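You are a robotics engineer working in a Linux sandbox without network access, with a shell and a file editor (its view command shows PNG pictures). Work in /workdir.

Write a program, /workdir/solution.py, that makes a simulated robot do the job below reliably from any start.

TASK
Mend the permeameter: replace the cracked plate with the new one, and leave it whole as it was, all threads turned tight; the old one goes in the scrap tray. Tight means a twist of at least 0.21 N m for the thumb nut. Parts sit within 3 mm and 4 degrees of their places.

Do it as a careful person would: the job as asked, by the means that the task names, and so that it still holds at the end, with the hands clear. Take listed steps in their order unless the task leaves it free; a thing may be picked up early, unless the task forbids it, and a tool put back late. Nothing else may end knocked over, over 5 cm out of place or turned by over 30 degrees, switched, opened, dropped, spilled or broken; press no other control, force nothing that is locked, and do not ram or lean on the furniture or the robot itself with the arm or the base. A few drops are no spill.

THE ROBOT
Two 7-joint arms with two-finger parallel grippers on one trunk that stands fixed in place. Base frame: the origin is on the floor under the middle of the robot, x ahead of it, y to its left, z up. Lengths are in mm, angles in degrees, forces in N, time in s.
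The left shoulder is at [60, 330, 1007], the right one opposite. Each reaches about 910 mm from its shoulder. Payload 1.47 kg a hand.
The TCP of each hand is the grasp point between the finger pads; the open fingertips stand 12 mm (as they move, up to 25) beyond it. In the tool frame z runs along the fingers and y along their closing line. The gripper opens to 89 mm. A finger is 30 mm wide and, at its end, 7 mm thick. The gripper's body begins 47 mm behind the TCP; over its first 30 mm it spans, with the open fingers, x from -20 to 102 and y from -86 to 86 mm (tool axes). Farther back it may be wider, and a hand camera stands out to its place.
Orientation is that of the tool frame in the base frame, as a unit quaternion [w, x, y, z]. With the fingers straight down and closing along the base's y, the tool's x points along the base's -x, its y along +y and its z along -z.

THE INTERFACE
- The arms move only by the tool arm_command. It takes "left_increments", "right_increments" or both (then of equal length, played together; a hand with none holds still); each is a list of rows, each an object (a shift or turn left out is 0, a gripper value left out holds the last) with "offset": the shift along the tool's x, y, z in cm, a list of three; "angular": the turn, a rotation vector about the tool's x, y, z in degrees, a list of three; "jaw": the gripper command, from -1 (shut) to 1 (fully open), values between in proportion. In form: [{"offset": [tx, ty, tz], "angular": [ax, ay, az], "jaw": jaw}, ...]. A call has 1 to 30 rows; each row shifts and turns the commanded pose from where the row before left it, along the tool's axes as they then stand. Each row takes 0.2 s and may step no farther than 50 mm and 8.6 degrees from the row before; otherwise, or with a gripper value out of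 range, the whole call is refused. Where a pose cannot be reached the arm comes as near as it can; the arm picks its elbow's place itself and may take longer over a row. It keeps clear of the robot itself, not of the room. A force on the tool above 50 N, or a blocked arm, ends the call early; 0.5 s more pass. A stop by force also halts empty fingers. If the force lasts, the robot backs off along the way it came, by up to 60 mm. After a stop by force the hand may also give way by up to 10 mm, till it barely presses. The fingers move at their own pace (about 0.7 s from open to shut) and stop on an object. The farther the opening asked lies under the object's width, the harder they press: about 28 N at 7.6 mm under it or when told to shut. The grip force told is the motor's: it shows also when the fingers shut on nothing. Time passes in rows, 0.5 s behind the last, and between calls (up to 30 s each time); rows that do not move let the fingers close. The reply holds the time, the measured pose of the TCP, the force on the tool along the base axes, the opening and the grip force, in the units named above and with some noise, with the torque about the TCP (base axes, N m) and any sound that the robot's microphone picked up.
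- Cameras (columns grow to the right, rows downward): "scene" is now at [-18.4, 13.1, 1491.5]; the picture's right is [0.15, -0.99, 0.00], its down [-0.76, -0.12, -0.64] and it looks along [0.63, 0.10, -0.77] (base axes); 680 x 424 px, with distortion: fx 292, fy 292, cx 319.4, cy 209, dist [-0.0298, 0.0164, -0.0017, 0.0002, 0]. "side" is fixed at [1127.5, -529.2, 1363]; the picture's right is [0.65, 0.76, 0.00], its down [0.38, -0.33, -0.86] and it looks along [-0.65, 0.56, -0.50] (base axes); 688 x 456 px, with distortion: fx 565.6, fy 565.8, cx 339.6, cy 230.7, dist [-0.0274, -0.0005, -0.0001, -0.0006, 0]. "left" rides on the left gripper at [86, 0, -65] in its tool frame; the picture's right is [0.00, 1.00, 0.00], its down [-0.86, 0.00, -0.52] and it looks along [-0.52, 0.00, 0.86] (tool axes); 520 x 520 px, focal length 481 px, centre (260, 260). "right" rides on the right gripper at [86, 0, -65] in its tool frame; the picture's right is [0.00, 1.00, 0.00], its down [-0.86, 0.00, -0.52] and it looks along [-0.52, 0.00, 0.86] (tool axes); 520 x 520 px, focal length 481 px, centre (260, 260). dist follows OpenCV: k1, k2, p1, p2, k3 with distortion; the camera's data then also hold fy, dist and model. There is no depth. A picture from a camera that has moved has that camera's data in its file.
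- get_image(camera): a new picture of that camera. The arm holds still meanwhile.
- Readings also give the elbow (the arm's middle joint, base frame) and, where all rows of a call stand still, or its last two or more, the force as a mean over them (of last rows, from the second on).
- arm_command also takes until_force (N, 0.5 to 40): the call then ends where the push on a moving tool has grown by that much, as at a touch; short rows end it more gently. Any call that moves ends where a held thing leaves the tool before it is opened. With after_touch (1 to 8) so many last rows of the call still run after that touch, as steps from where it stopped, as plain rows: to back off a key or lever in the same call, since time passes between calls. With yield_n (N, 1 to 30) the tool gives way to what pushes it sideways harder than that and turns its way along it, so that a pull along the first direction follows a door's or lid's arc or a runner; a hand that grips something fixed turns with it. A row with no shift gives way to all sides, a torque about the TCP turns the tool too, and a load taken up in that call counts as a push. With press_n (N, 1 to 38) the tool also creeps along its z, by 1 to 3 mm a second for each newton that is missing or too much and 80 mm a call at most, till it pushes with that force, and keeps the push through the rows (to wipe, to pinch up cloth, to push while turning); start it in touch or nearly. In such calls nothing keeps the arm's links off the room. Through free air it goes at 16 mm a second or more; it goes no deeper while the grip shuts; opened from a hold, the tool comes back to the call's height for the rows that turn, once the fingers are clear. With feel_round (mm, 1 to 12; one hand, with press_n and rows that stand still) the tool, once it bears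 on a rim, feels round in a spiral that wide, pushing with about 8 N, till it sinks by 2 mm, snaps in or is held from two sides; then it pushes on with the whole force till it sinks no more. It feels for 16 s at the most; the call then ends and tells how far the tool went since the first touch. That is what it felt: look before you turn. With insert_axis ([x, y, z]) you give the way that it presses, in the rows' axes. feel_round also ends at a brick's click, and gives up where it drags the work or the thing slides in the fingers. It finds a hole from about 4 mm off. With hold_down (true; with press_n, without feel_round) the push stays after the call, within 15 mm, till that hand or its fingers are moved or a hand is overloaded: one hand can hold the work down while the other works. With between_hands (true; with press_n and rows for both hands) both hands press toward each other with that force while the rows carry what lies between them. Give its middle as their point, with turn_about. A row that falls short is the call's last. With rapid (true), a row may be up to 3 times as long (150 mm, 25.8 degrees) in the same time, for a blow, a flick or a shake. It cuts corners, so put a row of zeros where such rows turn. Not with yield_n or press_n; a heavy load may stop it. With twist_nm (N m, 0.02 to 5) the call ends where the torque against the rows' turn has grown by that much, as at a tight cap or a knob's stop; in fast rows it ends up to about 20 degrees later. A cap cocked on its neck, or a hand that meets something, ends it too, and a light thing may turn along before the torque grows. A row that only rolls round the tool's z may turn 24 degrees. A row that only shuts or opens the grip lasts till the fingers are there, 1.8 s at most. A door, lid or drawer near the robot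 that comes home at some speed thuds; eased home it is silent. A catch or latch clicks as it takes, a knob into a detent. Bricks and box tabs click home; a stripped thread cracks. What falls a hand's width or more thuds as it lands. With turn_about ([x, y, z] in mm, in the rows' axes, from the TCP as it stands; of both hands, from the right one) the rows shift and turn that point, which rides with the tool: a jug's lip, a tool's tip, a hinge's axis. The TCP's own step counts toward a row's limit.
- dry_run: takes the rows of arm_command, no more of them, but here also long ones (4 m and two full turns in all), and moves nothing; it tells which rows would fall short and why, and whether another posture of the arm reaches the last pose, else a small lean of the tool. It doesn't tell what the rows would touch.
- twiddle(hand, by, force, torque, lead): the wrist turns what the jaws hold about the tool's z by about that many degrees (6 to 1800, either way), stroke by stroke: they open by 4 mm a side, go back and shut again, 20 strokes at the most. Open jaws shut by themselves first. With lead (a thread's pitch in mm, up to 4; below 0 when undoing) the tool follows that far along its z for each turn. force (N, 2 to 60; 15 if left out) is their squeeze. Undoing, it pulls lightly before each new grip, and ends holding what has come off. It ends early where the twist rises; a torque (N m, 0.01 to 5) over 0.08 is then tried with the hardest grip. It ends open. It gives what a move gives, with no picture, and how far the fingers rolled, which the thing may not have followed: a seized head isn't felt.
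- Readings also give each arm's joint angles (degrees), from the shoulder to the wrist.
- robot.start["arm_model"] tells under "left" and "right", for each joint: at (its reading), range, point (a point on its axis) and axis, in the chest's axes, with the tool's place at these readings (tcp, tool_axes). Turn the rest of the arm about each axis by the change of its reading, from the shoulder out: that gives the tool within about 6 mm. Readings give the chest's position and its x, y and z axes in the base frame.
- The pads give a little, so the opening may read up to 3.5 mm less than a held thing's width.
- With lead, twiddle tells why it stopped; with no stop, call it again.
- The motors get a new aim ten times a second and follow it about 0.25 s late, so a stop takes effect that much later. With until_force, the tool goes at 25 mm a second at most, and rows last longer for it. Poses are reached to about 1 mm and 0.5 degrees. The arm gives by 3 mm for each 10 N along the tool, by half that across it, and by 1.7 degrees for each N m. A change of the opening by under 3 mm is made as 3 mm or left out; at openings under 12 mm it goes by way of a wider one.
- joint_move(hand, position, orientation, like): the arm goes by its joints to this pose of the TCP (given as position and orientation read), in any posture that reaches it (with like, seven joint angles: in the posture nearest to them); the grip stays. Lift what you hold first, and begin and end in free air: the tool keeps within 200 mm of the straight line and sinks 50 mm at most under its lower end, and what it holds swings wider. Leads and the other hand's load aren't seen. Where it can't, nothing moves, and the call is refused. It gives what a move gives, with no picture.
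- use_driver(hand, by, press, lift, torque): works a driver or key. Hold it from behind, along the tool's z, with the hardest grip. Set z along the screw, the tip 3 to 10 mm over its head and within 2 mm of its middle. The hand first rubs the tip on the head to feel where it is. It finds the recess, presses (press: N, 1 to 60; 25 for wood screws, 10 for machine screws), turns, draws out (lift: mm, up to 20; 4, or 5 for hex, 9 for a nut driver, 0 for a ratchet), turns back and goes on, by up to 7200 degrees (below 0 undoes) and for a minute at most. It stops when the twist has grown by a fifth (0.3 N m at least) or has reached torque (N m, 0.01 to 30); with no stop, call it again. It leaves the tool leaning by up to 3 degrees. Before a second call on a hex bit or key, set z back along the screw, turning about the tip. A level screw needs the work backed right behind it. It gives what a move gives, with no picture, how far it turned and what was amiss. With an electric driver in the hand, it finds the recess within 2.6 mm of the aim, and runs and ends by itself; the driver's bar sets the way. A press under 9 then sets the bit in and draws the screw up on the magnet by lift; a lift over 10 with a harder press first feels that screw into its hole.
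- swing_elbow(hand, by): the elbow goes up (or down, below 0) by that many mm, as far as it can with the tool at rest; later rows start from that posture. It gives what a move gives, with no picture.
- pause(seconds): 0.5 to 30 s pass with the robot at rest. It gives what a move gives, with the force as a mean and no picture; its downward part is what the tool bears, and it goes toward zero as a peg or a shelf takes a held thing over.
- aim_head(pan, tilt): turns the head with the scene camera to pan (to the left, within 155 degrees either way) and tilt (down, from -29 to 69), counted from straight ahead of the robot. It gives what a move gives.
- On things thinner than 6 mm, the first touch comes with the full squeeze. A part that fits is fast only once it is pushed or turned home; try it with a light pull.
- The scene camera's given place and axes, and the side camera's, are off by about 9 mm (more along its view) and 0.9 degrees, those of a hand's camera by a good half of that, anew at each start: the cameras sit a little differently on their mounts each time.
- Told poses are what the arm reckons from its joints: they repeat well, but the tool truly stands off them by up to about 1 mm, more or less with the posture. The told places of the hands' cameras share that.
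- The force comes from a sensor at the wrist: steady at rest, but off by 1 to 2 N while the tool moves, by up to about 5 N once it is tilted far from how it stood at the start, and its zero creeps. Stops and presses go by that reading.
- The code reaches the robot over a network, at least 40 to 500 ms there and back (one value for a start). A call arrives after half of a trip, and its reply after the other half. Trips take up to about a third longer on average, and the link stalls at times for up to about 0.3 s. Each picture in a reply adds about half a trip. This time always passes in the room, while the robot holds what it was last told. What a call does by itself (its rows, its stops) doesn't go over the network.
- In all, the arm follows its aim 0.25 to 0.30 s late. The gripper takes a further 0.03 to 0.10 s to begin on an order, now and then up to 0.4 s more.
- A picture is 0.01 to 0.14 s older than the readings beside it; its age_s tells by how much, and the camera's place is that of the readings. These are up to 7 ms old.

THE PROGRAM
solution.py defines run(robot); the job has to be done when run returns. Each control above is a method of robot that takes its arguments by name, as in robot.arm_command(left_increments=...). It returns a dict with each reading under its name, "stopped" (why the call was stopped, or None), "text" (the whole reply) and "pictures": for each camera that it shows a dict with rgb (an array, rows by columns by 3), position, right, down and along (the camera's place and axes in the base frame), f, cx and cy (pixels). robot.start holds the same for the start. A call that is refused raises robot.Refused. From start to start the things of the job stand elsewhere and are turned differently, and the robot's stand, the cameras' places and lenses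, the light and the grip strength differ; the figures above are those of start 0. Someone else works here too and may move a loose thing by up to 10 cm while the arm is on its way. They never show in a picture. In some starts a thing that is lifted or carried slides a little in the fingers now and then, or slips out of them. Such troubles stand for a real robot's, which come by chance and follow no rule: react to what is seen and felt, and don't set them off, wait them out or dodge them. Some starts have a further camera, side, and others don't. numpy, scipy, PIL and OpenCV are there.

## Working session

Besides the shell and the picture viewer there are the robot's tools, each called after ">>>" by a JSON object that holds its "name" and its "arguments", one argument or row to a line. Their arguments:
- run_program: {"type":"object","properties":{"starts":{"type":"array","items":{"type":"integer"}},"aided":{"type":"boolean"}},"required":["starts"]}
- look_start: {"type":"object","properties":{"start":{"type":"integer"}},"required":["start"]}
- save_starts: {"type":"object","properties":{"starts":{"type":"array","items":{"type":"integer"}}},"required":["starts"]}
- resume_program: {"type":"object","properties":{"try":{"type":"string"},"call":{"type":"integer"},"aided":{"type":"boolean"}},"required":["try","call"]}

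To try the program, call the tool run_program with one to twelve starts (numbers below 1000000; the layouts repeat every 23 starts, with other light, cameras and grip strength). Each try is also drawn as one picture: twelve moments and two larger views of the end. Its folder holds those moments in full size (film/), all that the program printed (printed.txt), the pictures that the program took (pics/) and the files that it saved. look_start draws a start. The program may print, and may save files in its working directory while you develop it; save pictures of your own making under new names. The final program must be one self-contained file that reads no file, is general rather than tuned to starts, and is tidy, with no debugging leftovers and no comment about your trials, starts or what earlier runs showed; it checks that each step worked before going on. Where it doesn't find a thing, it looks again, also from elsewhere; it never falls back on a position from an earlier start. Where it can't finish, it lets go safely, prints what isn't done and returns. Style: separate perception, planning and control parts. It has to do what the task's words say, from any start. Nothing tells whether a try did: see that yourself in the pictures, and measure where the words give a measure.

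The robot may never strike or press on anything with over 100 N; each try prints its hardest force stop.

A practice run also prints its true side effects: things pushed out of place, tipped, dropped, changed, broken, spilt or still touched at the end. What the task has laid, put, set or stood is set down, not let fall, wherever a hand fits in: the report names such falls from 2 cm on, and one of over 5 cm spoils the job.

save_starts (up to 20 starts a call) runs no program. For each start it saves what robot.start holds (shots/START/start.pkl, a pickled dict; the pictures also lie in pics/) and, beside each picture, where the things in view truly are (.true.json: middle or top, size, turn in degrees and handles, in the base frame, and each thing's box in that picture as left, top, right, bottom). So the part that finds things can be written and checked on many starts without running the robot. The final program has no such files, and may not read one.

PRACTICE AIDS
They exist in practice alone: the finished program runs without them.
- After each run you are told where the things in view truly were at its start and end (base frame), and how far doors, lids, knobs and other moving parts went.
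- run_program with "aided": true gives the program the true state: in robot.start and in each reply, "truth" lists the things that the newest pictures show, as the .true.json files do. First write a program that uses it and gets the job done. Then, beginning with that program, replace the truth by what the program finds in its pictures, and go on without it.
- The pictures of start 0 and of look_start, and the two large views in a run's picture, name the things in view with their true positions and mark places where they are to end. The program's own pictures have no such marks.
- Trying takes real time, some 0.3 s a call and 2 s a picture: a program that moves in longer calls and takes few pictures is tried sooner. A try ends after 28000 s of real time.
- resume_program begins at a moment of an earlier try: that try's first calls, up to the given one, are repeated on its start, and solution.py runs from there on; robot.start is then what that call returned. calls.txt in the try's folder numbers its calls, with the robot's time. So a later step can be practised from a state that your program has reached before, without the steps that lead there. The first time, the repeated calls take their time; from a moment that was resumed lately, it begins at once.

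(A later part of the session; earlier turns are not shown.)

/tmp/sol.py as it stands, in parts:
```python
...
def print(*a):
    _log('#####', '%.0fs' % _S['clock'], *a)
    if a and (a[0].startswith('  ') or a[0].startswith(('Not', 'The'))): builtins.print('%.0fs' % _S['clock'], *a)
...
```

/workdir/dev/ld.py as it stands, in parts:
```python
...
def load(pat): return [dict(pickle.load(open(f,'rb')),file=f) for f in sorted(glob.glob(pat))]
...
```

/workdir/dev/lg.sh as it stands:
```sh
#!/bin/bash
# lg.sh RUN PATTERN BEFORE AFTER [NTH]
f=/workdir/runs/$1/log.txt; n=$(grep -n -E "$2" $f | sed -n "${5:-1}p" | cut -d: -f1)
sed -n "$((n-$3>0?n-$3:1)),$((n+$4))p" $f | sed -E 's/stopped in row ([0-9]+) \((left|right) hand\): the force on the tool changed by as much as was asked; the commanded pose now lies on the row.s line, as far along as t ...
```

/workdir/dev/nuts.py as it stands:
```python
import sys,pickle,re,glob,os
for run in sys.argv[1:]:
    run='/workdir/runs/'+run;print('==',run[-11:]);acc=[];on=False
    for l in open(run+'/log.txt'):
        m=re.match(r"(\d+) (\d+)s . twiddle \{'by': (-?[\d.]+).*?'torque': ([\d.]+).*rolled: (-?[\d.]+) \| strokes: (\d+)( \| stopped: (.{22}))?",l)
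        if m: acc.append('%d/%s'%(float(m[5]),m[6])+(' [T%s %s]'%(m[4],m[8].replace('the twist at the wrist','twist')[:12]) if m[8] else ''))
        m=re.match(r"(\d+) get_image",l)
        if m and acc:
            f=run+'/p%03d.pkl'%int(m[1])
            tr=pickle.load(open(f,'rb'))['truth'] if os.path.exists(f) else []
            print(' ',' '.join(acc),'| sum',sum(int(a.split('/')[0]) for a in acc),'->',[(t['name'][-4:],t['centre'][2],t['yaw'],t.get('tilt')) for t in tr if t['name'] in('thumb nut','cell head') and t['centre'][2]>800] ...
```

>>> {"name": "run_program", "arguments": {
  "starts": [14,15,16,17,19,20,21,22,0,1,6,11],
  "aided": true
}}

```text
start 14: the program ran to its end; ended at 1478 s after 575 calls; force stops 0; side effects: none; picture: runs/019_start14/film.png
truly, at the start (base frame, mm): cell base middle [621.0, 198.0, 795.0], turned -125.0 degrees; new plate middle [806.0, 264.0, 744.0], turned 171.0 degrees; brass soil ring middle [627.0, 206.0, 791.0], turned -125.0 degrees; cell head middle [627.0, 206.0, 832.0], turned -125.0 degrees; thumb nut middle [656.0, 247.0, 841.0], turned -125.0 degrees; thumb nut middle [598.0, 165.0, 841.0], turned -125.0 degrees; cracked plate middle [627.0, 206.0, 766.0], turned -125.0 degrees; scrap top [661.0, -59.0, 744.0], turned 133.0 degrees; scrap tray middle [661.0, -59.0, 754.0], turned 133.0 degrees
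truly, at the end (base frame, mm): cell base middle [621.0, 198.0, 795.0], turned -125.0 degrees; new plate middle [627.0, 205.0, 766.0], turned -108.0 degrees; brass soil ring middle [627.0, 205.0, 791.0], turned -128.0 degrees; cell head middle [627.0, 206.0, 832.0], turned -125.0 degrees; thumb nut middle [656.0, 247.0, 841.0], turned 177.0 degrees; thumb nut middle [599.0, 165.0, 841.0], turned -143.0 degrees; cracked plate middle [661.0, -59.0, 748.0], turned -174.0 degrees; scrap top [661.0, -59.0, 744.0], turned 133.0 degrees
557s   the soil ring slipped out of the fingers
break [[0.19, 0.29, 0.23], [0.16, 0.01, 0.15, 0.07]]
1478s The permeameter is mended.
calls 575 sim 1478.4 real 1528

start 15: the program ran to its end; ended at 1487 s after 680 calls; force stops 0; side effects: none; picture: runs/019_start15/film.png
truly, at the start (base frame, mm): cell base middle [668.0, 200.0, 795.0], turned -111.0 degrees; new plate middle [727.0, -4.0, 744.0], turned 6.0 degrees; brass soil ring middle [671.0, 209.0, 791.0], turned -111.0 degrees; cell head middle [671.0, 209.0, 832.0], turned -111.0 degrees; thumb nut middle [689.0, 256.0, 841.0], turned -111.0 degrees; thumb nut middle [653.0, 162.0, 841.0], turned -111.0 degrees; cracked plate middle [671.0, 209.0, 766.0], turned -111.0 degrees; scrap top [760.0, -170.0, 744.0], turned -90.0 degrees
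truly, at the end (base frame, mm): cell base middle [668.0, 200.0, 795.0], turned -111.0 degrees; new plate middle [671.0, 208.0, 766.0], turned 103.0 degrees; brass soil ring middle [671.0, 208.0, 791.0], turned -107.0 degrees; cell head middle [581.0, 300.0, 770.0], turned -110.0 degrees; thumb nut middle [576.0, 245.0, 751.0], turned 96.0 degrees; thumb nut middle [610.0, 309.0, 751.0], turned -171.0 degrees; cracked plate middle [760.0, -170.0, 748.0], turned 113.0 degrees; scrap top [760.0, -170.0, 744.0], turned -90.0 degrees
874s   the head slipped out of the fingers
987s   the head is nowhere to be seen
1098s   the head is nowhere to be seen
1226s   the head is nowhere to be seen
1391s   the head is nowhere to be seen
1483s   the head is nowhere to be seen
break []
1487s Not done: put on the head; put on the thumb nut; put on the thumb nut; tighten the thumb nuts; leave the cell where it stood
calls 680 sim 1487.1 real 1338

start 16: the program ran to its end; ended at 1511 s after 563 calls; force stops 0; side effects: none; picture: runs/019_start16/film.png
truly, at the start (base frame, mm): cell base middle [660.0, 118.0, 795.0], turned -70.0 degrees; new plate middle [778.0, -33.0, 744.0], turned 70.0 degrees; brass soil ring middle [657.0, 128.0, 791.0], turned -70.0 degrees; cell head middle [657.0, 128.0, 832.0], turned -70.0 degrees; thumb nut middle [640.0, 175.0, 841.0], turned -70.0 degrees; thumb nut middle [674.0, 81.0, 841.0], turned -70.0 degrees; cracked plate middle [657.0, 128.0, 766.0], turned -70.0 degrees; scrap top [760.0, -170.0, 744.0], turned -90.0 degrees; scrap tray middle [760.0, -170.0, 754.0], turned -90.0 degrees
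truly, at the end (base frame, mm): cell base middle [658.0, 119.0, 795.0], turned -72.0 degrees; new plate middle [655.0, 129.0, 766.0], turned 6.0 degrees; brass soil ring middle [654.0, 128.0, 791.0], turned -72.0 degrees; cell head middle [655.0, 128.0, 832.0], turned -72.0 degrees; thumb nut middle [639.0, 176.0, 841.0], turned 87.0 degrees; thumb nut middle [670.0, 81.0, 841.0], turned 74.0 degrees; cracked plate middle [760.0, -169.0, 748.0], turned -175.0 degrees; scrap top [760.0, -170.0, 744.0], turned -90.0 degrees
585s   the cracked plate slipped out of the fingers
break [[0.59, 0.21, 0.52], [0.14, 0.18, 0.07]]
1511s The permeameter is mended.
calls 563 sim 1511.1 real 1583

start 17: the program ran to its end; ended at 1068 s after 544 calls; force stops 0; side effects: none; picture: runs/019_start17/film.png
truly, at the start (base frame, mm): cell base middle [663.0, 169.0, 795.0], turned -100.0 degrees; new plate middle [552.0, 24.0, 744.0], turned -60.0 degrees; brass soil ring middle [665.0, 178.0, 791.0], turned -100.0 degrees; cell head middle [665.0, 178.0, 832.0], turned -100.0 degrees; thumb nut middle [673.0, 228.0, 841.0], turned -100.0 degrees; thumb nut middle [656.0, 129.0, 841.0], turned -100.0 degrees; cracked plate middle [665.0, 178.0, 766.0], turned -100.0 degrees; scrap top [760.0, -120.0, 744.0], turned -90.0 degrees
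truly, at the end (base frame, mm): cell base middle [663.0, 169.0, 795.0], turned -100.0 degrees; new plate middle [552.0, 24.0, 744.0], turned -60.0 degrees; brass soil ring middle [665.0, 178.0, 791.0], turned -100.0 degrees; cell head middle [665.0, 178.0, 832.0], turned -100.0 degrees; thumb nut middle [570.0, 249.0, 748.0], turned -149.0 degrees; thumb nut middle [656.0, 129.0, 841.0], turned -100.0 degrees; cracked plate middle [665.0, 178.0, 766.0], turned -100.0 degrees; scrap top [760.0, -120.0, 744.0], turned -90.0 degrees
289s   the thumb nut is not on the cell
456s   the thumb nut is nowhere to be seen
622s   the thumb nut is nowhere to be seen
791s   the thumb nut is nowhere to be seen
948s   the thumb nut is nowhere to be seen
1064s   the thumb nut is nowhere to be seen
break []
1068s Not done: take off the thumb nut; take off the head; take off the soil ring; put the cracked plate in the scrap tray; put on the new plate; put on the soil ring; put on the head; put on the thumb nut; put on the thumb nut; tighten the thumb nuts; leave the cell where it stood
calls 544 sim 1068.2 real 907

start 19: the program ran to its end; ended at 1623 s after 545 calls; force stops 0; side effects: none; picture: runs/019_start19/film.png
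truly, at the start (base frame, mm): cell base middle [705.0, 144.0, 795.0], turned -75.0 degrees; new plate middle [690.0, -45.0, 744.0], turned 75.0 degrees; brass soil ring middle [703.0, 154.0, 791.0], turned -75.0 degrees; cell head middle [703.0, 154.0, 832.0], turned -75.0 degrees; thumb nut middle [689.0, 202.0, 841.0], turned -75.0 degrees; thumb nut middle [716.0, 106.0, 841.0], turned -75.0 degrees; cracked plate middle [703.0, 154.0, 766.0], turned -75.0 degrees; scrap top [760.0, -170.0, 744.0], turned -90.0 degrees
truly, at the end (base frame, mm): cell base middle [705.0, 144.0, 795.0], turned -75.0 degrees; new plate middle [703.0, 155.0, 766.0], turned 30.0 degrees; brass soil ring middle [702.0, 155.0, 791.0], turned -74.0 degrees; cell head middle [703.0, 154.0, 832.0], turned -75.0 degrees; thumb nut middle [689.0, 202.0, 841.0], turned 75.0 degrees; thumb nut middle [715.0, 106.0, 841.0], turned 100.0 degrees; cracked plate middle [762.0, -170.0, 748.0], turned -89.0 degrees; scrap top [760.0, -170.0, 744.0], turned -90.0 degrees
break [[0.14, 0.11, 0.01], [0.23, 0.16, 0.12]]
1623s The permeameter is mended.
calls 545 sim 1622.8 real 1677

start 20: the program ran to its end; ended at 1750 s after 659 calls; force stops 0; side effects: none; picture: runs/019_start20/film.png
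truly, at the start (base frame, mm): cell base middle [697.0, 124.0, 795.0], turned -130.0 degrees; new plate middle [601.0, -20.0, 744.0], turned -171.0 degrees; brass soil ring middle [703.0, 132.0, 791.0], turned -130.0 degrees; cell head middle [703.0, 132.0, 832.0], turned -130.0 degrees; thumb nut middle [736.0, 170.0, 841.0], turned -130.0 degrees; thumb nut middle [671.0, 93.0, 841.0], turned -130.0 degrees; cracked plate middle [703.0, 132.0, 766.0], turned -130.0 degrees; scrap top [820.0, -78.0, 744.0], turned 37.0 degrees
truly, at the end (base frame, mm): cell base middle [696.0, 125.0, 795.0], turned -129.0 degrees; new plate middle [703.0, 133.0, 766.0], turned -86.0 degrees; brass soil ring middle [702.0, 132.0, 791.0], turned 151.0 degrees; cell head middle [703.0, 133.0, 832.0], turned -128.0 degrees; thumb nut middle [734.0, 172.0, 841.0], turned -149.0 degrees; thumb nut middle [671.0, 94.0, 841.0], turned -152.0 degrees; cracked plate middle [820.0, -75.0, 748.0], turned 99.0 degrees; scrap top [820.0, -78.0, 744.0], turned 37.0 degrees
714s   the cracked plate was not held well
752s   the cracked plate was not held well
791s   the cracked plate was not held well
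921s   something is in the hand's way
1059s   the thumb nut was not held well
break [[0.38, 0.18, 0.3], [0.25, 0.29, 0.31, 0.32, 0.27]]
1750s The permeameter is mended.
calls 659 sim 1750.1 real 1724

start 21: the program ran to its end; ended at 1440 s after 539 calls; force stops 0; side effects: none; picture: runs/019_start21/film.png
truly, at the start (base frame, mm): cell base middle [689.0, 173.0, 795.0], turned -42.0 degrees; new plate middle [558.0, -102.0, 744.0], turned -107.0 degrees; brass soil ring middle [681.0, 180.0, 791.0], turned -42.0 degrees; cell head middle [681.0, 180.0, 832.0], turned -42.0 degrees; thumb nut middle [644.0, 214.0, 841.0], turned -42.0 degrees; thumb nut middle [718.0, 146.0, 841.0], turned -42.0 degrees; cracked plate middle [681.0, 180.0, 766.0], turned -42.0 degrees; scrap top [760.0, -170.0, 744.0], turned -90.0 degrees
truly, at the end (base frame, mm): cell base middle [689.0, 174.0, 795.0], turned -42.0 degrees; new plate middle [682.0, 181.0, 766.0], turned -107.0 degrees; brass soil ring middle [681.0, 180.0, 791.0], turned -40.0 degrees; cell head middle [682.0, 180.0, 832.0], turned -42.0 degrees; thumb nut middle [644.0, 214.0, 841.0], turned 72.0 degrees; thumb nut middle [719.0, 147.0, 841.0], turned 146.0 degrees; cracked plate middle [762.0, -172.0, 748.0], turned -70.0 degrees; scrap top [760.0, -170.0, 744.0], turned -90.0 degrees
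break [[0.35, 0.24, 0.12], [0.24, 0.33, 0.32, 0.21]]
1440s The permeameter is mended.
calls 539 sim 1439.6 real 1575

start 22: the program ran to its end; ended at 1412 s after 482 calls; force stops 0; side effects: none; picture: runs/019_start22/film.png
truly, at the start (base frame, mm): cell base middle [712.0, 155.0, 795.0], turned -68.0 degrees; new plate middle [549.0, 59.0, 744.0], turned -99.0 degrees; brass soil ring middle [708.0, 164.0, 791.0], turned -68.0 degrees; cell head middle [708.0, 164.0, 832.0], turned -68.0 degrees; thumb nut middle [690.0, 210.0, 841.0], turned -68.0 degrees; thumb nut middle [727.0, 118.0, 841.0], turned -68.0 degrees; cracked plate middle [708.0, 164.0, 766.0], turned -68.0 degrees; scrap top [634.0, -137.0, 744.0], turned 79.0 degrees; scrap tray middle [634.0, -137.0, 754.0], turned 79.0 degrees
truly, at the end (base frame, mm): cell base middle [711.0, 155.0, 795.0], turned -68.0 degrees; new plate middle [708.0, 164.0, 766.0], turned -142.0 degrees; brass soil ring middle [708.0, 164.0, 791.0], turned -65.0 degrees; cell head middle [708.0, 164.0, 832.0], turned -69.0 degrees; thumb nut middle [689.0, 210.0, 841.0], turned 128.0 degrees; thumb nut middle [726.0, 117.0, 841.0], turned 86.0 degrees; cracked plate middle [634.0, -136.0, 748.0], turned -39.0 degrees; scrap top [634.0, -137.0, 744.0], turned 79.0 degrees
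271s   the thumb nut slipped out of the fingers
break [[0.06, 0.15, 0.16, 0.15, 0.03], [0.24, 0.32, 0.24]]
1412s The permeameter is mended.
calls 482 sim 1412.0 real 1435

start 0: the program ran to its end; ended at 1555 s after 598 calls; force stops 0; side effects: none; picture: runs/019_start0/film.png
truly, at the start (base frame, mm): cell base middle [598.0, -42.0, 795.0], turned 43.0 degrees; new plate middle [600.0, 135.0, 744.0], turned -49.0 degrees; brass soil ring middle [591.0, -49.0, 791.0], turned 43.0 degrees; cell head middle [591.0, -49.0, 832.0], turned 43.0 degrees; thumb nut middle [554.0, -83.0, 841.0], turned 43.0 degrees; thumb nut middle [627.0, -15.0, 841.0], turned 43.0 degrees; cracked plate middle [591.0, -49.0, 766.0], turned 43.0 degrees; scrap top [804.0, 101.0, 744.0], turned -1.0 degrees; cell leaflet middle [582.0, 397.0, 873.0], turned -7.0 degrees
truly, at the end (base frame, mm): cell base middle [598.0, -42.0, 795.0], turned 43.0 degrees; new plate middle [591.0, -49.0, 766.0], turned -46.0 degrees; brass soil ring middle [591.0, -49.0, 791.0], turned 3.0 degrees; cell head middle [592.0, -49.0, 832.0], turned 43.0 degrees; thumb nut middle [554.0, -83.0, 841.0], turned 78.0 degrees; thumb nut middle [627.0, -15.0, 841.0], turned 81.0 degrees; cracked plate middle [806.0, 98.0, 748.0], turned 102.0 degrees; scrap top [804.0, 101.0, 744.0], turned -1.0 degrees; cell leaflet middle [582.0, 397.0, 873.0], turned -7.0 degrees
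1040s   the thumb nut lies where this hand can't grip it
break [[0.04, 0.1, 0.1, 0.12, 0.04], [0.09, 0.09, 0.06, 0.04, 0.13, 0.06]]
1555s The permeameter is mended.
calls 598 sim 1554.9 real 1668

start 1: the program ran to its end; ended at 1557 s after 595 calls; force stops 0; side effects: none; picture: runs/019_start1/film.png
truly, at the start (base frame, mm): cell base middle [685.0, -8.0, 795.0], turned -47.0 degrees; new plate middle [589.0, -243.0, 744.0], turned -162.0 degrees; brass soil ring middle [678.0, -1.0, 791.0], turned -47.0 degrees; cell head middle [678.0, -1.0, 832.0], turned -47.0 degrees; thumb nut middle [644.0, 36.0, 841.0], turned -47.0 degrees; thumb nut middle [712.0, -37.0, 841.0], turned -47.0 degrees; cracked plate middle [678.0, -1.0, 766.0], turned -47.0 degrees; scrap top [760.0, -270.0, 744.0], turned -90.0 degrees
truly, at the end (base frame, mm): cell base middle [685.0, -7.0, 795.0], turned -46.0 degrees; new plate middle [678.0, 1.0, 766.0], turned -96.0 degrees; brass soil ring middle [678.0, 0.0, 791.0], turned -65.0 degrees; cell head middle [677.0, 0.0, 832.0], turned -46.0 degrees; thumb nut middle [643.0, 36.0, 841.0], turned 116.0 degrees; thumb nut middle [713.0, -36.0, 841.0], turned 111.0 degrees; cracked plate middle [761.0, -270.0, 748.0], turned 5.0 degrees; scrap top [760.0, -270.0, 744.0], turned -90.0 degrees
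685s   the new plate does not sit in its seat
break [[0.15, 0.35, 0.28], [0.32, 0.19, 0.27]]
1557s The permeameter is mended.
calls 595 sim 1557.1 real 1635

start 6: the program ran to its end; ended at 1550 s after 568 calls; force stops 0; side effects: none; picture: runs/019_start6/film.png
truly, at the start (base frame, mm): cell base middle [725.0, 253.0, 795.0], turned -160.0 degrees; new plate middle [552.0, 149.0, 744.0], turned -99.0 degrees; brass soil ring middle [735.0, 257.0, 791.0], turned -160.0 degrees; cell head middle [735.0, 257.0, 832.0], turned -160.0 degrees; thumb nut middle [781.0, 274.0, 841.0], turned -160.0 degrees; thumb nut middle [688.0, 239.0, 841.0], turned -160.0 degrees; cracked plate middle [735.0, 257.0, 766.0], turned -160.0 degrees; scrap top [706.0, -50.0, 744.0], turned -167.0 degrees
truly, at the end (base frame, mm): cell base middle [724.0, 254.0, 795.0], turned -160.0 degrees; new plate middle [734.0, 257.0, 766.0], turned -58.0 degrees; brass soil ring middle [733.0, 257.0, 791.0], turned -162.0 degrees; cell head middle [734.0, 257.0, 832.0], turned -160.0 degrees; thumb nut middle [780.0, 274.0, 841.0], turned 177.0 degrees; thumb nut middle [686.0, 240.0, 841.0], turned 166.0 degrees; cracked plate middle [705.0, -49.0, 748.0], turned 129.0 degrees; scrap top [706.0, -50.0, 744.0], turned -167.0 degrees
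break ['a pose was out of reach']
1550s The permeameter is mended.
calls 568 sim 1549.5 real 1670

start 11: the program ran to its end; ended at 1501 s after 557 calls; force stops 0; side effects: none; picture: runs/019_start11/film.png
truly, at the start (base frame, mm): cell base middle [677.0, 69.0, 795.0], turned -26.0 degrees; new plate middle [572.0, -55.0, 744.0], turned 87.0 degrees; brass soil ring middle [668.0, 74.0, 791.0], turned -26.0 degrees; cell head middle [668.0, 74.0, 832.0], turned -26.0 degrees; thumb nut middle [623.0, 96.0, 841.0], turned -26.0 degrees; thumb nut middle [713.0, 52.0, 841.0], turned -26.0 degrees; cracked plate middle [668.0, 74.0, 766.0], turned -26.0 degrees; scrap top [725.0, -136.0, 744.0], turned -75.0 degrees
truly, at the end (base frame, mm): cell base middle [676.0, 69.0, 795.0], turned -26.0 degrees; new plate middle [668.0, 74.0, 766.0], turned 96.0 degrees; brass soil ring middle [667.0, 74.0, 791.0], turned -27.0 degrees; cell head middle [667.0, 73.0, 832.0], turned -26.0 degrees; thumb nut middle [622.0, 96.0, 841.0], turned 171.0 degrees; thumb nut middle [712.0, 51.0, 841.0], turned 169.0 degrees; cracked plate middle [726.0, -136.0, 748.0], turned -92.0 degrees; scrap top [725.0, -136.0, 744.0], turned -75.0 degrees
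break [[0.02, 0.02, 0.0, 0.0, 0.02, 0.01, 0.04, 0.01, 0.01], [0.03, 0.02, 0.0, 0.02, 0.02, 0.02, 0.02, 0.03, 0.02]]
1501s The permeameter is mended.
calls 557 sim 1501.4 real 1638
```

```bash
cd /workdir; python dev/nuts.py 019_start11 019_start0 019_start22 | grep -v "sum -2[0-9][0-9][0-9] " | cut -c1-170; W=150 dev/lg.sh 019_start11 "leave the cell" 0 62 | cut -c1-130 | tail -50
```

```text
== 019_start11
  777/6 777/6 | sum 1554 -> [('head', 832.0, -26.0, 0), (' nut', 843.0, 61.0, 0)]
  868/6 868/6 | sum 1736 -> [('head', 832.0, -26.0, 0), (' nut', 843.0, 61.0, 0), (' nut', 842.0, 60.0, 0)]
  668/6 [T0.08 twist] | sum 668 -> [('head', 832.0, -25.0, 1), (' nut', 841.0, 93.0, 0), (' nut', 842.0, 60.0, 0)]
  -120/2 | sum -120 -> [('head', 832.0, -26.0, 0), (' nut', 841.0, -149.0, 0), (' nut', 842.0, 60.0, 0)]
  428/5 [T0.08 twist] | sum 428 -> [('head', 832.0, -26.0, 0), (' nut', 841.0, -149.0, 0), (' nut', 841.0, -20.0, 0)]
  60/2 [T0.32 twist] | sum 60 -> [('head', 832.0, -26.0, 0), (' nut', 841.0, 163.0, 0), (' nut', 841.0, -20.0, 0)]
  14/2 [T0.32 twist] | sum 14 -> [('head', 832.0, -26.0, 0), (' nut', 841.0, 163.0, 0), (' nut', 841.0, -21.0, 0)]
  9/2 [T0.32 twist] | sum 9 -> [('head', 832.0, -26.0, 0), (' nut', 841.0, 159.0, 0), (' nut', 841.0, -21.0, 0)]
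  16/2 [T0.32 twist] | sum 16 -> [('head', 832.0, -26.0, 0), (' nut', 841.0, 159.0, 0), (' nut', 841.0, -22.0, 0)]
== /019_start0
  848/6 848/6 | sum 1696 -> [('head', 832.0, 43.0, 0), (' nut', 842.0, -145.0, 0)]
  833/6 833/7 | sum 1666 -> [('head', 832.0, 43.0, 0), (' nut', 843.0, -113.0, 0), (' nut', 842.0, -145.0, 0)]
  584/6 [T0.08 twist] | sum 584 -> [('head', 832.0, 44.0, 1), (' nut', 841.0, 7.0, 0), (' nut', 842.0, -145.0, 0)]
  -120/2 | sum -120 -> [('head', 832.0, 43.0, 0), (' nut', 841.0, 127.0, 0), (' nut', 842.0, -145.0, 0)]
  464/5 [T0.08 twist] | sum 464 -> [('head', 832.0, 43.0, 0), (' nut', 841.0, 127.0, 0), (' nut', 841.0, 97.0, 0)]
  36/2 [T0.32 twist] | sum 36 -> [('head', 832.0, 43.0, 0), (' nut', 841.0, 87.0, 0), (' nut', 841.0, 97.0, 0)]
  7/2 [T0.32 twist] | sum 7 -> [('head', 832.0, 43.0, 0), (' nut', 841.0, 87.0, 0), (' nut', 841.0, 83.0, 0)]
  41/2 [T0.32 twist] | sum 41 -> [('head', 832.0, 43.0, 0), (' nut', 841.0, 78.0, 0), (' nut', 841.0, 83.0, 0)]
  28/2 [T0.32 twist] | sum 28 -> [('head', 832.0, 43.0, 0), (' nut', 841.0, 78.0, 0), (' nut', 841.0, 80.0, 0)]
== 019_start22
  851/7 851/6 | sum 1702 -> [('head', 832.0, -68.0, 0), (' nut', 842.0, -122.0, 0)]
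  607/5 607/5 607/5 | sum 1821 -> [('head', 832.0, -68.0, 0), (' nut', 842.0, -122.0, 0), (' nut', 842.0, 81.0, 0)]
  405/5 [T0.08 twist] | sum 405 -> [('head', 832.0, -68.0, 1), (' nut', 842.0, -122.0, 0), (' nut', 841.0, 19.0, 0)]
  -120/2 | sum -120 -> [('head', 832.0, -69.0, 0), (' nut', 842.0, -122.0, 0), (' nut', 841.0, 139.0, 0)]
  430/5 [T0.08 twist] | sum 430 -> [('head', 832.0, -68.0, 0), (' nut', 841.0, 123.0, 0), (' nut', 841.0, 139.0, 0)]
  31/2 [T0.32 twist] | sum 31 -> [('head', 832.0, -69.0, 0), (' nut', 841.0, 123.0, 0), (' nut', 841.0, 93.0, 0)]
  1/2 [T0.32 twist] | sum 1 -> [('head', 832.0, -69.0, 0), (' nut', 841.0, 122.0, 0), (' nut', 841.0, 93.0, 0)]
  1/2 [T0.32 twist] | sum 1 -> [('head', 832.0, -69.0, 0), (' nut', 841.0, 122.0, 0), (' nut', 841.0, 82.0, 0)]
  1/2 [T0.32 twist] | sum 1 -> [('head', 832.0, -69.0, 0), (' nut', 841.0, 122.0, 0), (' nut', 841.0, 82.0, 0)]
502 1432s l 16rows u5.0 p[651.8 80.2 846.3] F[ 0.5 0.3 -0.3] Mz 0.06 w 44.0 g 0 J7 -0 [feel<approach<grasp<slide]
503 1433s l jaw p[651.8 80.7 847. ] F[ 1. 1.1 -0.3] Mz 0.01 w 31.8 g 28 J7 -0 [jaws<shut_on<grasp<slide]
504 1434s l 3rows p[651.8 80.6 847. ] F[ 1. 2.6 -2.3] Mz 0.07 w 31.8 g 28 J7 -0 [follow<move<slide<put_back]
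505 1437s l 9rows p[664.7 74. 847.4] F[-7.1 4.4 -0.4] Mz -0.10 w 31.8 g 27 J7 -1 [follow<move<slide<put_back]
506 1438s l idle p[664.8 74. 847.4] F[-7.1 4.5 -0.4] Mz -0.08 w 31.8 g 28 J7 -1 [trim<slide<put_back]
507 1438s l 1rows p[665.2 73.8 847.7] F[-7.4 4. -1.8] Mz 0.01 w 31.8 g 28 J7 -0 [follow<move<trim<slide]
508 1439s l idle p[665.2 73.8 847.7] F[-7.3 4. -2.2] Mz 0.04 w 31.8 g 27 J7 -0 [trim<slide<put_back]
509 1440s l 1rows p[666. 73.4 848.3] F[-9.9 4.3 -1. ] Mz 0.06 w 31.8 g 28 J7 -0 [follow<move<trim<slide]
510 1441s l idle p[666.1 73.5 848.3] F[-9.7 4.4 -1.2] Mz 0.05 w 31.8 g 28 J7 -1 [trim<slide<put_back]
511 1442s l 1rows p[668. 72.7 847.7] F[-5.8 2.2 -5.1] Mz 0.15 w 31.8 g 28 J7 -0 [follow<move<trim<slide]
512 1443s l idle p[668.1 72.7 847.7] F[-5.8 2.3 -5.2] Mz 0.11 w 31.8 g 28 J7 -0 [trim<slide<put_back]
513 1444s l 1rows p[668.1 72.7 847.8] F[-4.4 0.9 -7.7] Mz 0.11 w 31.8 g 28 J7 -0 [follow<move<trim<slide]
514 1445s l 3rows p[668.1 72.8 847.8] F[-4.5 0.9 -6.2] Mz 0.12 w 31.8 g 28 J7 -0 [follow<move<slide<put_back]
515 1447s l jaw p[668.2 72.5 848. ] F[ 0.5 0.3 -0.3] Mz 0.05 w 44.4 g 0 J7 -0 [jaws<slide<put_back]
516 1448s l 4rows p[671.3 74.5 916.5] F[ 0.4 0.3 -0.7] Mz 0.06 w 44.4 g 0 J7 -0 [follow<move<rise<hover]
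517 1449s l 1rows p[671.5 74.7 916.5] F[ 0.5 0.4 -0.4] Mz 0.06 w 44.4 g 0 J7 -0 [follow<move<hover<over_seat]
518 1450s l jaw p[671.4 74.7 916.5] F[ 0.5 0.2 -0.5] Mz 0.05 w 44.4 g 0 J7 -0 [jaws<over_seat<inspect<slide]
 find_cell #520: cell at [666.6 73.5 739.1] yaw 153.6 tilt 0.0 sup 0.99/207 pur 0.97 ERR [ 0.1 -0.1] z -0.9 yaw -0.4 
 find_on_cell #520: cell head at [666.2 73.6 810.1] yaw 153.8 tilt 0.0 sup 0.96/189 pur 0.96 ERR [-0.8 0.6] z -0.9 yaw -0.2 
521 1452s l 2rows p[625. 96. 915.9] F[ 0.5 0.5 -0.1] Mz 0.05 w 44.4 g 0 J7 -1 [follow<move<hover<over_seat]
522 1453s l jaw p[625.2 95.9 915.7] F[ 0.6 0.3 -0.2] Mz 0.05 w 44.4 g 0 J7 -1 [jaws<over_seat<inspect<height_of]
 find_cell #524: cell at [666.7 73.1 739.1] yaw 153.5 tilt 0.0 sup 0.96/140 pur 0.99 ERR [ 0.3 -0.5] z -0.9 yaw -0.5 
 find_on_cell #524: thumb nut at [621.4 95.6 831.1] yaw -138.8 tilt 0.0 sup 0.95/77 pur 1.00 ERR [-0.6 -0.4] z -1.9 
525 1458s l 13rows u5.0 p[625.2 96.1 863.7] F[ 0.8 0.3 -0.2] Mz 0.06 w 44.4 g 0 J7 -1 [feel<approach<run<run]
526 1459s l jaw p[624.4 94.3 864.2] F[-0.9 -1.9 0.5] Mz 0.04 w 31.8 g 28 J7 -1 [jaws<run<run]
527 1460s l idle p[624.4 94.3 864.2] F[-0.8 -2.1 0.5] Mz 0.04 w 31.8 g 28 J7 -1 [run<run]
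528 1461s l 3rows p[624.4 94.4 864.2] F[-0.9 -2.4 0.1] Mz 0.02 w 31.8 g 27 J7 0 [run<run]
529 1463s l 3rows p[624.5 94.4 864.2] F[-0.9 -2.6 0. ] Mz 0.02 w 31.8 g 28 J7 2 [run<run]
530 1464s l 3rows p[624.5 94.5 864.2] F[-1. -2.7 -0.1] Mz 0.04 w 31.8 g 28 J7 3 [run<run]
531 1465s l 3rows p[624.5 94.6 864.2] F[-0.9 -2.5 0. ] Mz 0.04 w 31.8 g 28 J7 5 [run<run]
532 1466s l 3rows p[624.6 94.6 864.2] F[-0.9 -2.3 -0.1] Mz 0.02 w 31.8 g 28 J7 6 [run<run]
533 1468s l 3rows p[624.6 94.7 864.2] F[-0.9 -2.2 -0.2] Mz 0.03 w 31.8 g 28 J7 7 [run<run]
534 1469s l 3rows p[624.6 94.7 864.2] F[-1.9 -1.4 0.2] Mz 0.08 w 31.8 g 29 J7 9 [run<run]
535 1470s l 3rows p[624.7 94.7 864.2] F[-1.4 -2. -0.3] Mz 0.03 w 31.8 g 28 J7 10 [run<run]
536 1471s l 3rows p[624.7 94.8 864.2] F[-1.8 -2.1 0.1] Mz 0.03 w 31.8 g 28 J7 12 [run<run]
537 1472s l jaw p[626.2 96.2 864.1] F[ 0.6 0.2 -0.4] Mz 0.04 w 44.0 g 0 J7 12 [jaws<run<run]
538 1474s l 3rows p[625.5 96.1 916. ] F[0.2 0.5 0. ] Mz 0.05 w 44.0 g 0 J7 11 [follow<move<rise<hover]
539 1475s l 4rows p[715.2 52. 916.2] F[ 0.9 0.3 -0.6] Mz 0.05 w 44.0 g 0 J7 -2 [follow<move<hover<over_seat]
540 1476s l jaw p[715.5 52.1 916.5] F[ 0.5 0. -0.5] Mz 0.05 w 44.0 g 0 J7 -2 [jaws<over_seat<inspect<height_of]
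 find_cell #542: cell at [666.8 73.3 739.1] yaw 153.7 tilt 0.0 sup 0.98/182 pur 0.94 ERR [ 0.3 -0.3] z -0.9 yaw -0.3 
 find_on_cell #542: thumb nut at [711.3 51.1 832.2] yaw 169.1 tilt 0.0 sup 0.88/77 pur 1.00 ERR [-0.7 0.1] z -0.8 
543 1481s l 13rows u5.0 p[715.9 52.3 865.2] F[ 0.8 0.2 -0.5] Mz 0.06 w 44.0 g 0 J7 -1 [feel<approach<run<run]
544 1482s l jaw p[714.9 50. 866.6] F[-0.9 -2.1 -0.1] Mz 0.05 w 31.8 g 28 J7 -1 [jaws<run<run]
545 1483s l idle p[714.9 50. 866.6] F[-0.9 -2.2 0.1] Mz 0.05 w 31.8 g 28 J7 -1 [run<run]
546 1484s l 3rows p[714.9 50. 866.6] F[-1. -2.1 1.4] Mz 0.02 w 31.8 g 28 J7 0 [run<run]
547 1486s l 3rows p[715. 50.1 866.6] F[-2.1 -1.8 0.8] Mz 0.03 w 31.8 g 28 J7 2 [run<run]
548 1487s l 3rows p[714.9 50.2 866.6] F[-1.4 -2.5 1.4] Mz 0.05 w 31.8 g 27 J7 3 [run<run]
549 1488s l 3rows p[715. 50.3 866.6] F[-1.7 -1.7 1.2] Mz 0.03 w 31.8 g 28 J7 4 [run<run]
550 1489s l 3rows p[715.1 50.3 866.6] F[-2. -1.5 1. ] Mz 0.03 w 31.8 g 28 J7 6 [run<run]
551 1491s l 3rows p[715. 50.5 866.6] F[-1.2 -2.3 1.2] Mz 0.03 w 31.8 g 28 J7 7 [run<run]
```

```bash
cd /workdir; cat > dev/tr.py <<'EOF'
import sys,pickle,glob,os
run='/workdir/runs/'+sys.argv[1];a,b=int(sys.argv[2]),int(sys.argv[3]);names=sys.argv[4:]
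for f in sorted(glob.glob(run+'/p[0-9]*.pkl')):
    n=int(os.path.basename(f)[1:-4])
    if a<=n<=b:
        print(n,[(t['name'][-5:],[int(v) for v in t.get('centre',t.get('top'))],int(t['yaw']),t.get('tilt')) for t in pickle.load(open(f,'rb'))['truth'] if any(k in t['name'] for k in names)])
EOF
python dev/tr.py 019_start11 460 560 nut head; ls runs | head -20 | tr '\n' ' '; grep -l "twist_nm" runs/00*/calls.txt runs/01[0-3]*/calls.txt
```

```text
466 [(' head', [652, 81, 832], -26, 0), ('b nut', [607, 102, 841], 163, 0), ('b nut', [697, 59, 841], -20, 0)]
475 [(' head', [652, 81, 832], -26, 0), ('b nut', [607, 102, 841], 163, 0), ('b nut', [697, 59, 841], -21, 0)]
484 [(' head', [652, 81, 832], -26, 0), ('b nut', [607, 102, 841], 159, 0), ('b nut', [697, 59, 841], -21, 0)]
493 [(' head', [652, 81, 832], -26, 0), ('b nut', [607, 102, 841], 159, 0), ('b nut', [697, 59, 841], -22, 0)]
497 [(' head', [652, 81, 832], -26, 0), ('b nut', [607, 102, 841], 159, 0), ('b nut', [697, 59, 841], -22, 0)]
501 [(' head', [652, 81, 832], -26, 0), ('b nut', [607, 102, 841], 159, 0), ('b nut', [697, 59, 841], -22, 0)]
520 [(' head', [667, 73, 832], -26, 0), ('b nut', [622, 96, 841], 158, 0), ('b nut', [712, 51, 841], 155, 0)]
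524 [(' head', [667, 73, 832], -26, 0), ('b nut', [622, 96, 841], 158, 0), ('b nut', [712, 51, 841], 155, 0)]
542 [(' head', [667, 73, 832], -26, 0), ('b nut', [622, 96, 841], 171, 0), ('b nut', [712, 51, 841], 155, 0)]
003_start2 004_start2 005_start2 006_start2 007_start2 008_start2 009_start2 010_start2 011_start2 012_start2 013_start0 013_start1 013_start10 013_start14 013_start16 013_start18 013_start20 013_start3 013_start4 013_start5 
```

```bash
cd /workdir; cat > dev/ny.py <<'EOF'
import sys,pickle,glob,os,re
for r in sys.argv[1:]:
    run='/workdir/runs/'+r;out=[];on=False
    for l in open(run+'/log.txt'):
        if l.startswith('#####') and ('tighten the' in l or 'slide the' in l): on=True
        if l.startswith('#####') and 'take off the head' in l: on=False; out.append('\n     ')
        if not on: continue
        m=re.match(r"(\d+) (\d+)s . twiddle \{'by': (-?[\d.]+).*?'torque': ([\d.]+).*rolled: (-?[\d.]+)",l)
        if m: out.append('T%s:%d'%(m[4],float(m[5])))
        if 'shut_on<grasp<slide' in l: out.append('SLIDE')
        m=re.match(r"(\d+) get_image",l)
        if m and os.path.exists(run+'/p%03d.pkl'%int(m[1])):
            tr=pickle.load(open(run+'/p%03d.pkl'%int(m[1]),'rb'))['truth']
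            h=[t for t in tr if t['name']=='cell head']
            ns=sorted([t for t in tr if t['name']=='thumb nut' and 830<t['centre'][2]<850],key=lambda t:t['centre'][0]+t['centre'][1]*0.37)
            s='(%s)'%','.join('%d'%((t['yaw']-h[0]['yaw']+180)%360-180) for t in ns) if h else ''
            if not out or out[-1]!=s: out.append(s)
    print(r,' '.join(out))
EOF
python dev/ny.py 018_start18 018_start12 019_start1 019_start6 019_start11 019_start16 019_start19 019_start20 019_start14| sed -E 's/T0.8:-[0-9]{3,4} T0.8:-[0-9]+ T0.8:-[0-9]+/U/g'; grep -l "angular" runs/00*/printed.txt runs/01[0-3]*/printed.txt | head -3; wc -l runs/00*/printed.txt runs/01[0-2]*/printed.txt
```

```text
018_start18 (0,0) SLIDE (0,0) U (0) U () 
      (94,159) T0.08:354 (94,140) T0.8:-120 (94,-99) T0.08:286 (145,-99) T0.32:84 (145,174) T0.32:1 (145,174) T0.32:1 (145,174) T0.32:1 (144,174) SLIDE (145,174)
018_start12 (0,0) U (0) U () 
      (35,-57) T0.08:376 (34,-106) T0.8:-120 (35,9) T0.08:379 (-18,9) T0.32:55 (-18,-32) T0.32:1 (-25,-32) T0.32:9 (-24,-38) T0.32:1 (-24,-38) SLIDE (-25,-38)
019_start1 (0,0) SLIDE (0,0) U (0) U () 
      (91,67) T0.08:296 (129,67) T0.8:-120 (-111,67) T0.08:219 (-111,160) T0.32:61 (169,160) T0.32:1 (169,154) T0.32:1 (160,154) T0.32:1 (160,153) SLIDE (160,154) (161,153)
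019_start6 (0,0) SLIDE (0,0) U (0) U () 
      (-168,-153) T0.08:237 (-166,-39) T0.8:-318 (-166,-80) T0.08:240 (-35,-81) T0.8:-120 (85,-81) T0.08:268 (86,-19) T0.32:120 (-34,-19) T0.32:0 (-34,-23) T0.32:9 (-34,-23) T0.32:0 (-34,-24) SLIDE (-34,-23)
019_start11 (0,0) SLIDE (0,0) U (0) U () 
      (87,86) T0.08:668 (118,85) T0.8:-120 (-123,86) T0.08:428 (-123,6) T0.32:60 (-171,6) T0.32:14 (-171,5) T0.32:9 (-175,5) T0.32:16 (-175,4) SLIDE (-176,-179) (-163,-179)
019_start16 (0,0) U (-1) U () 
      (18,22) T0.08:223 (123,21) T0.8:-120 (-116,22) T0.08:208 (-120,157) T0.32:80 (145,153) T0.32:0 (145,154) T0.32:10 (142,154) T0.32:1 (142,155) (143,159)
019_start19 (-1,-1) U (0) U () 
      (-116,131) T0.08:470 (132,130) T0.8:-120 (-107,131) T0.08:316 (-107,143) T0.32:62 (175,143) T0.32:10 (175,141) T0.32:1 (175,141) T0.32:12 (175,145) (175,150)
019_start20 (0,0) U (0) U () 
      (14,-149) T0.08:379 (-43,-149) T0.8:-120 (77,-149) T0.08:182 (77,-17) T0.32:83 (-29,-17) T0.32:0 (-29,-22) T0.32:1 (-30,-22) T0.32:0 (-30,-24) (-30,-21)
019_start14 (0,0) U (0) U () 
      (-48,120) T0.08:329 (-34,120) T0.8:-120 (87,121) T0.08:157 (86,-59) T0.32:100 (-18,-58) T0.32:1 (-18,-58) T0.32:1 (-22,-58) T0.32:0 (-22,-59) (-22,-58)
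   44 runs/003_start2/printed.txt
   55 runs/004_start2/printed.txt
  108 runs/005_start2/printed.txt
    6 runs/006_start2/printed.txt
   23 runs/007_start2/printed.txt
   71 runs/008_start2/printed.txt
   45 runs/009_start2/printed.txt
   68 runs/010_start2/printed.txt
   34 runs/011_start2/printed.txt
   74 runs/012_start2/printed.txt
  528 total
```

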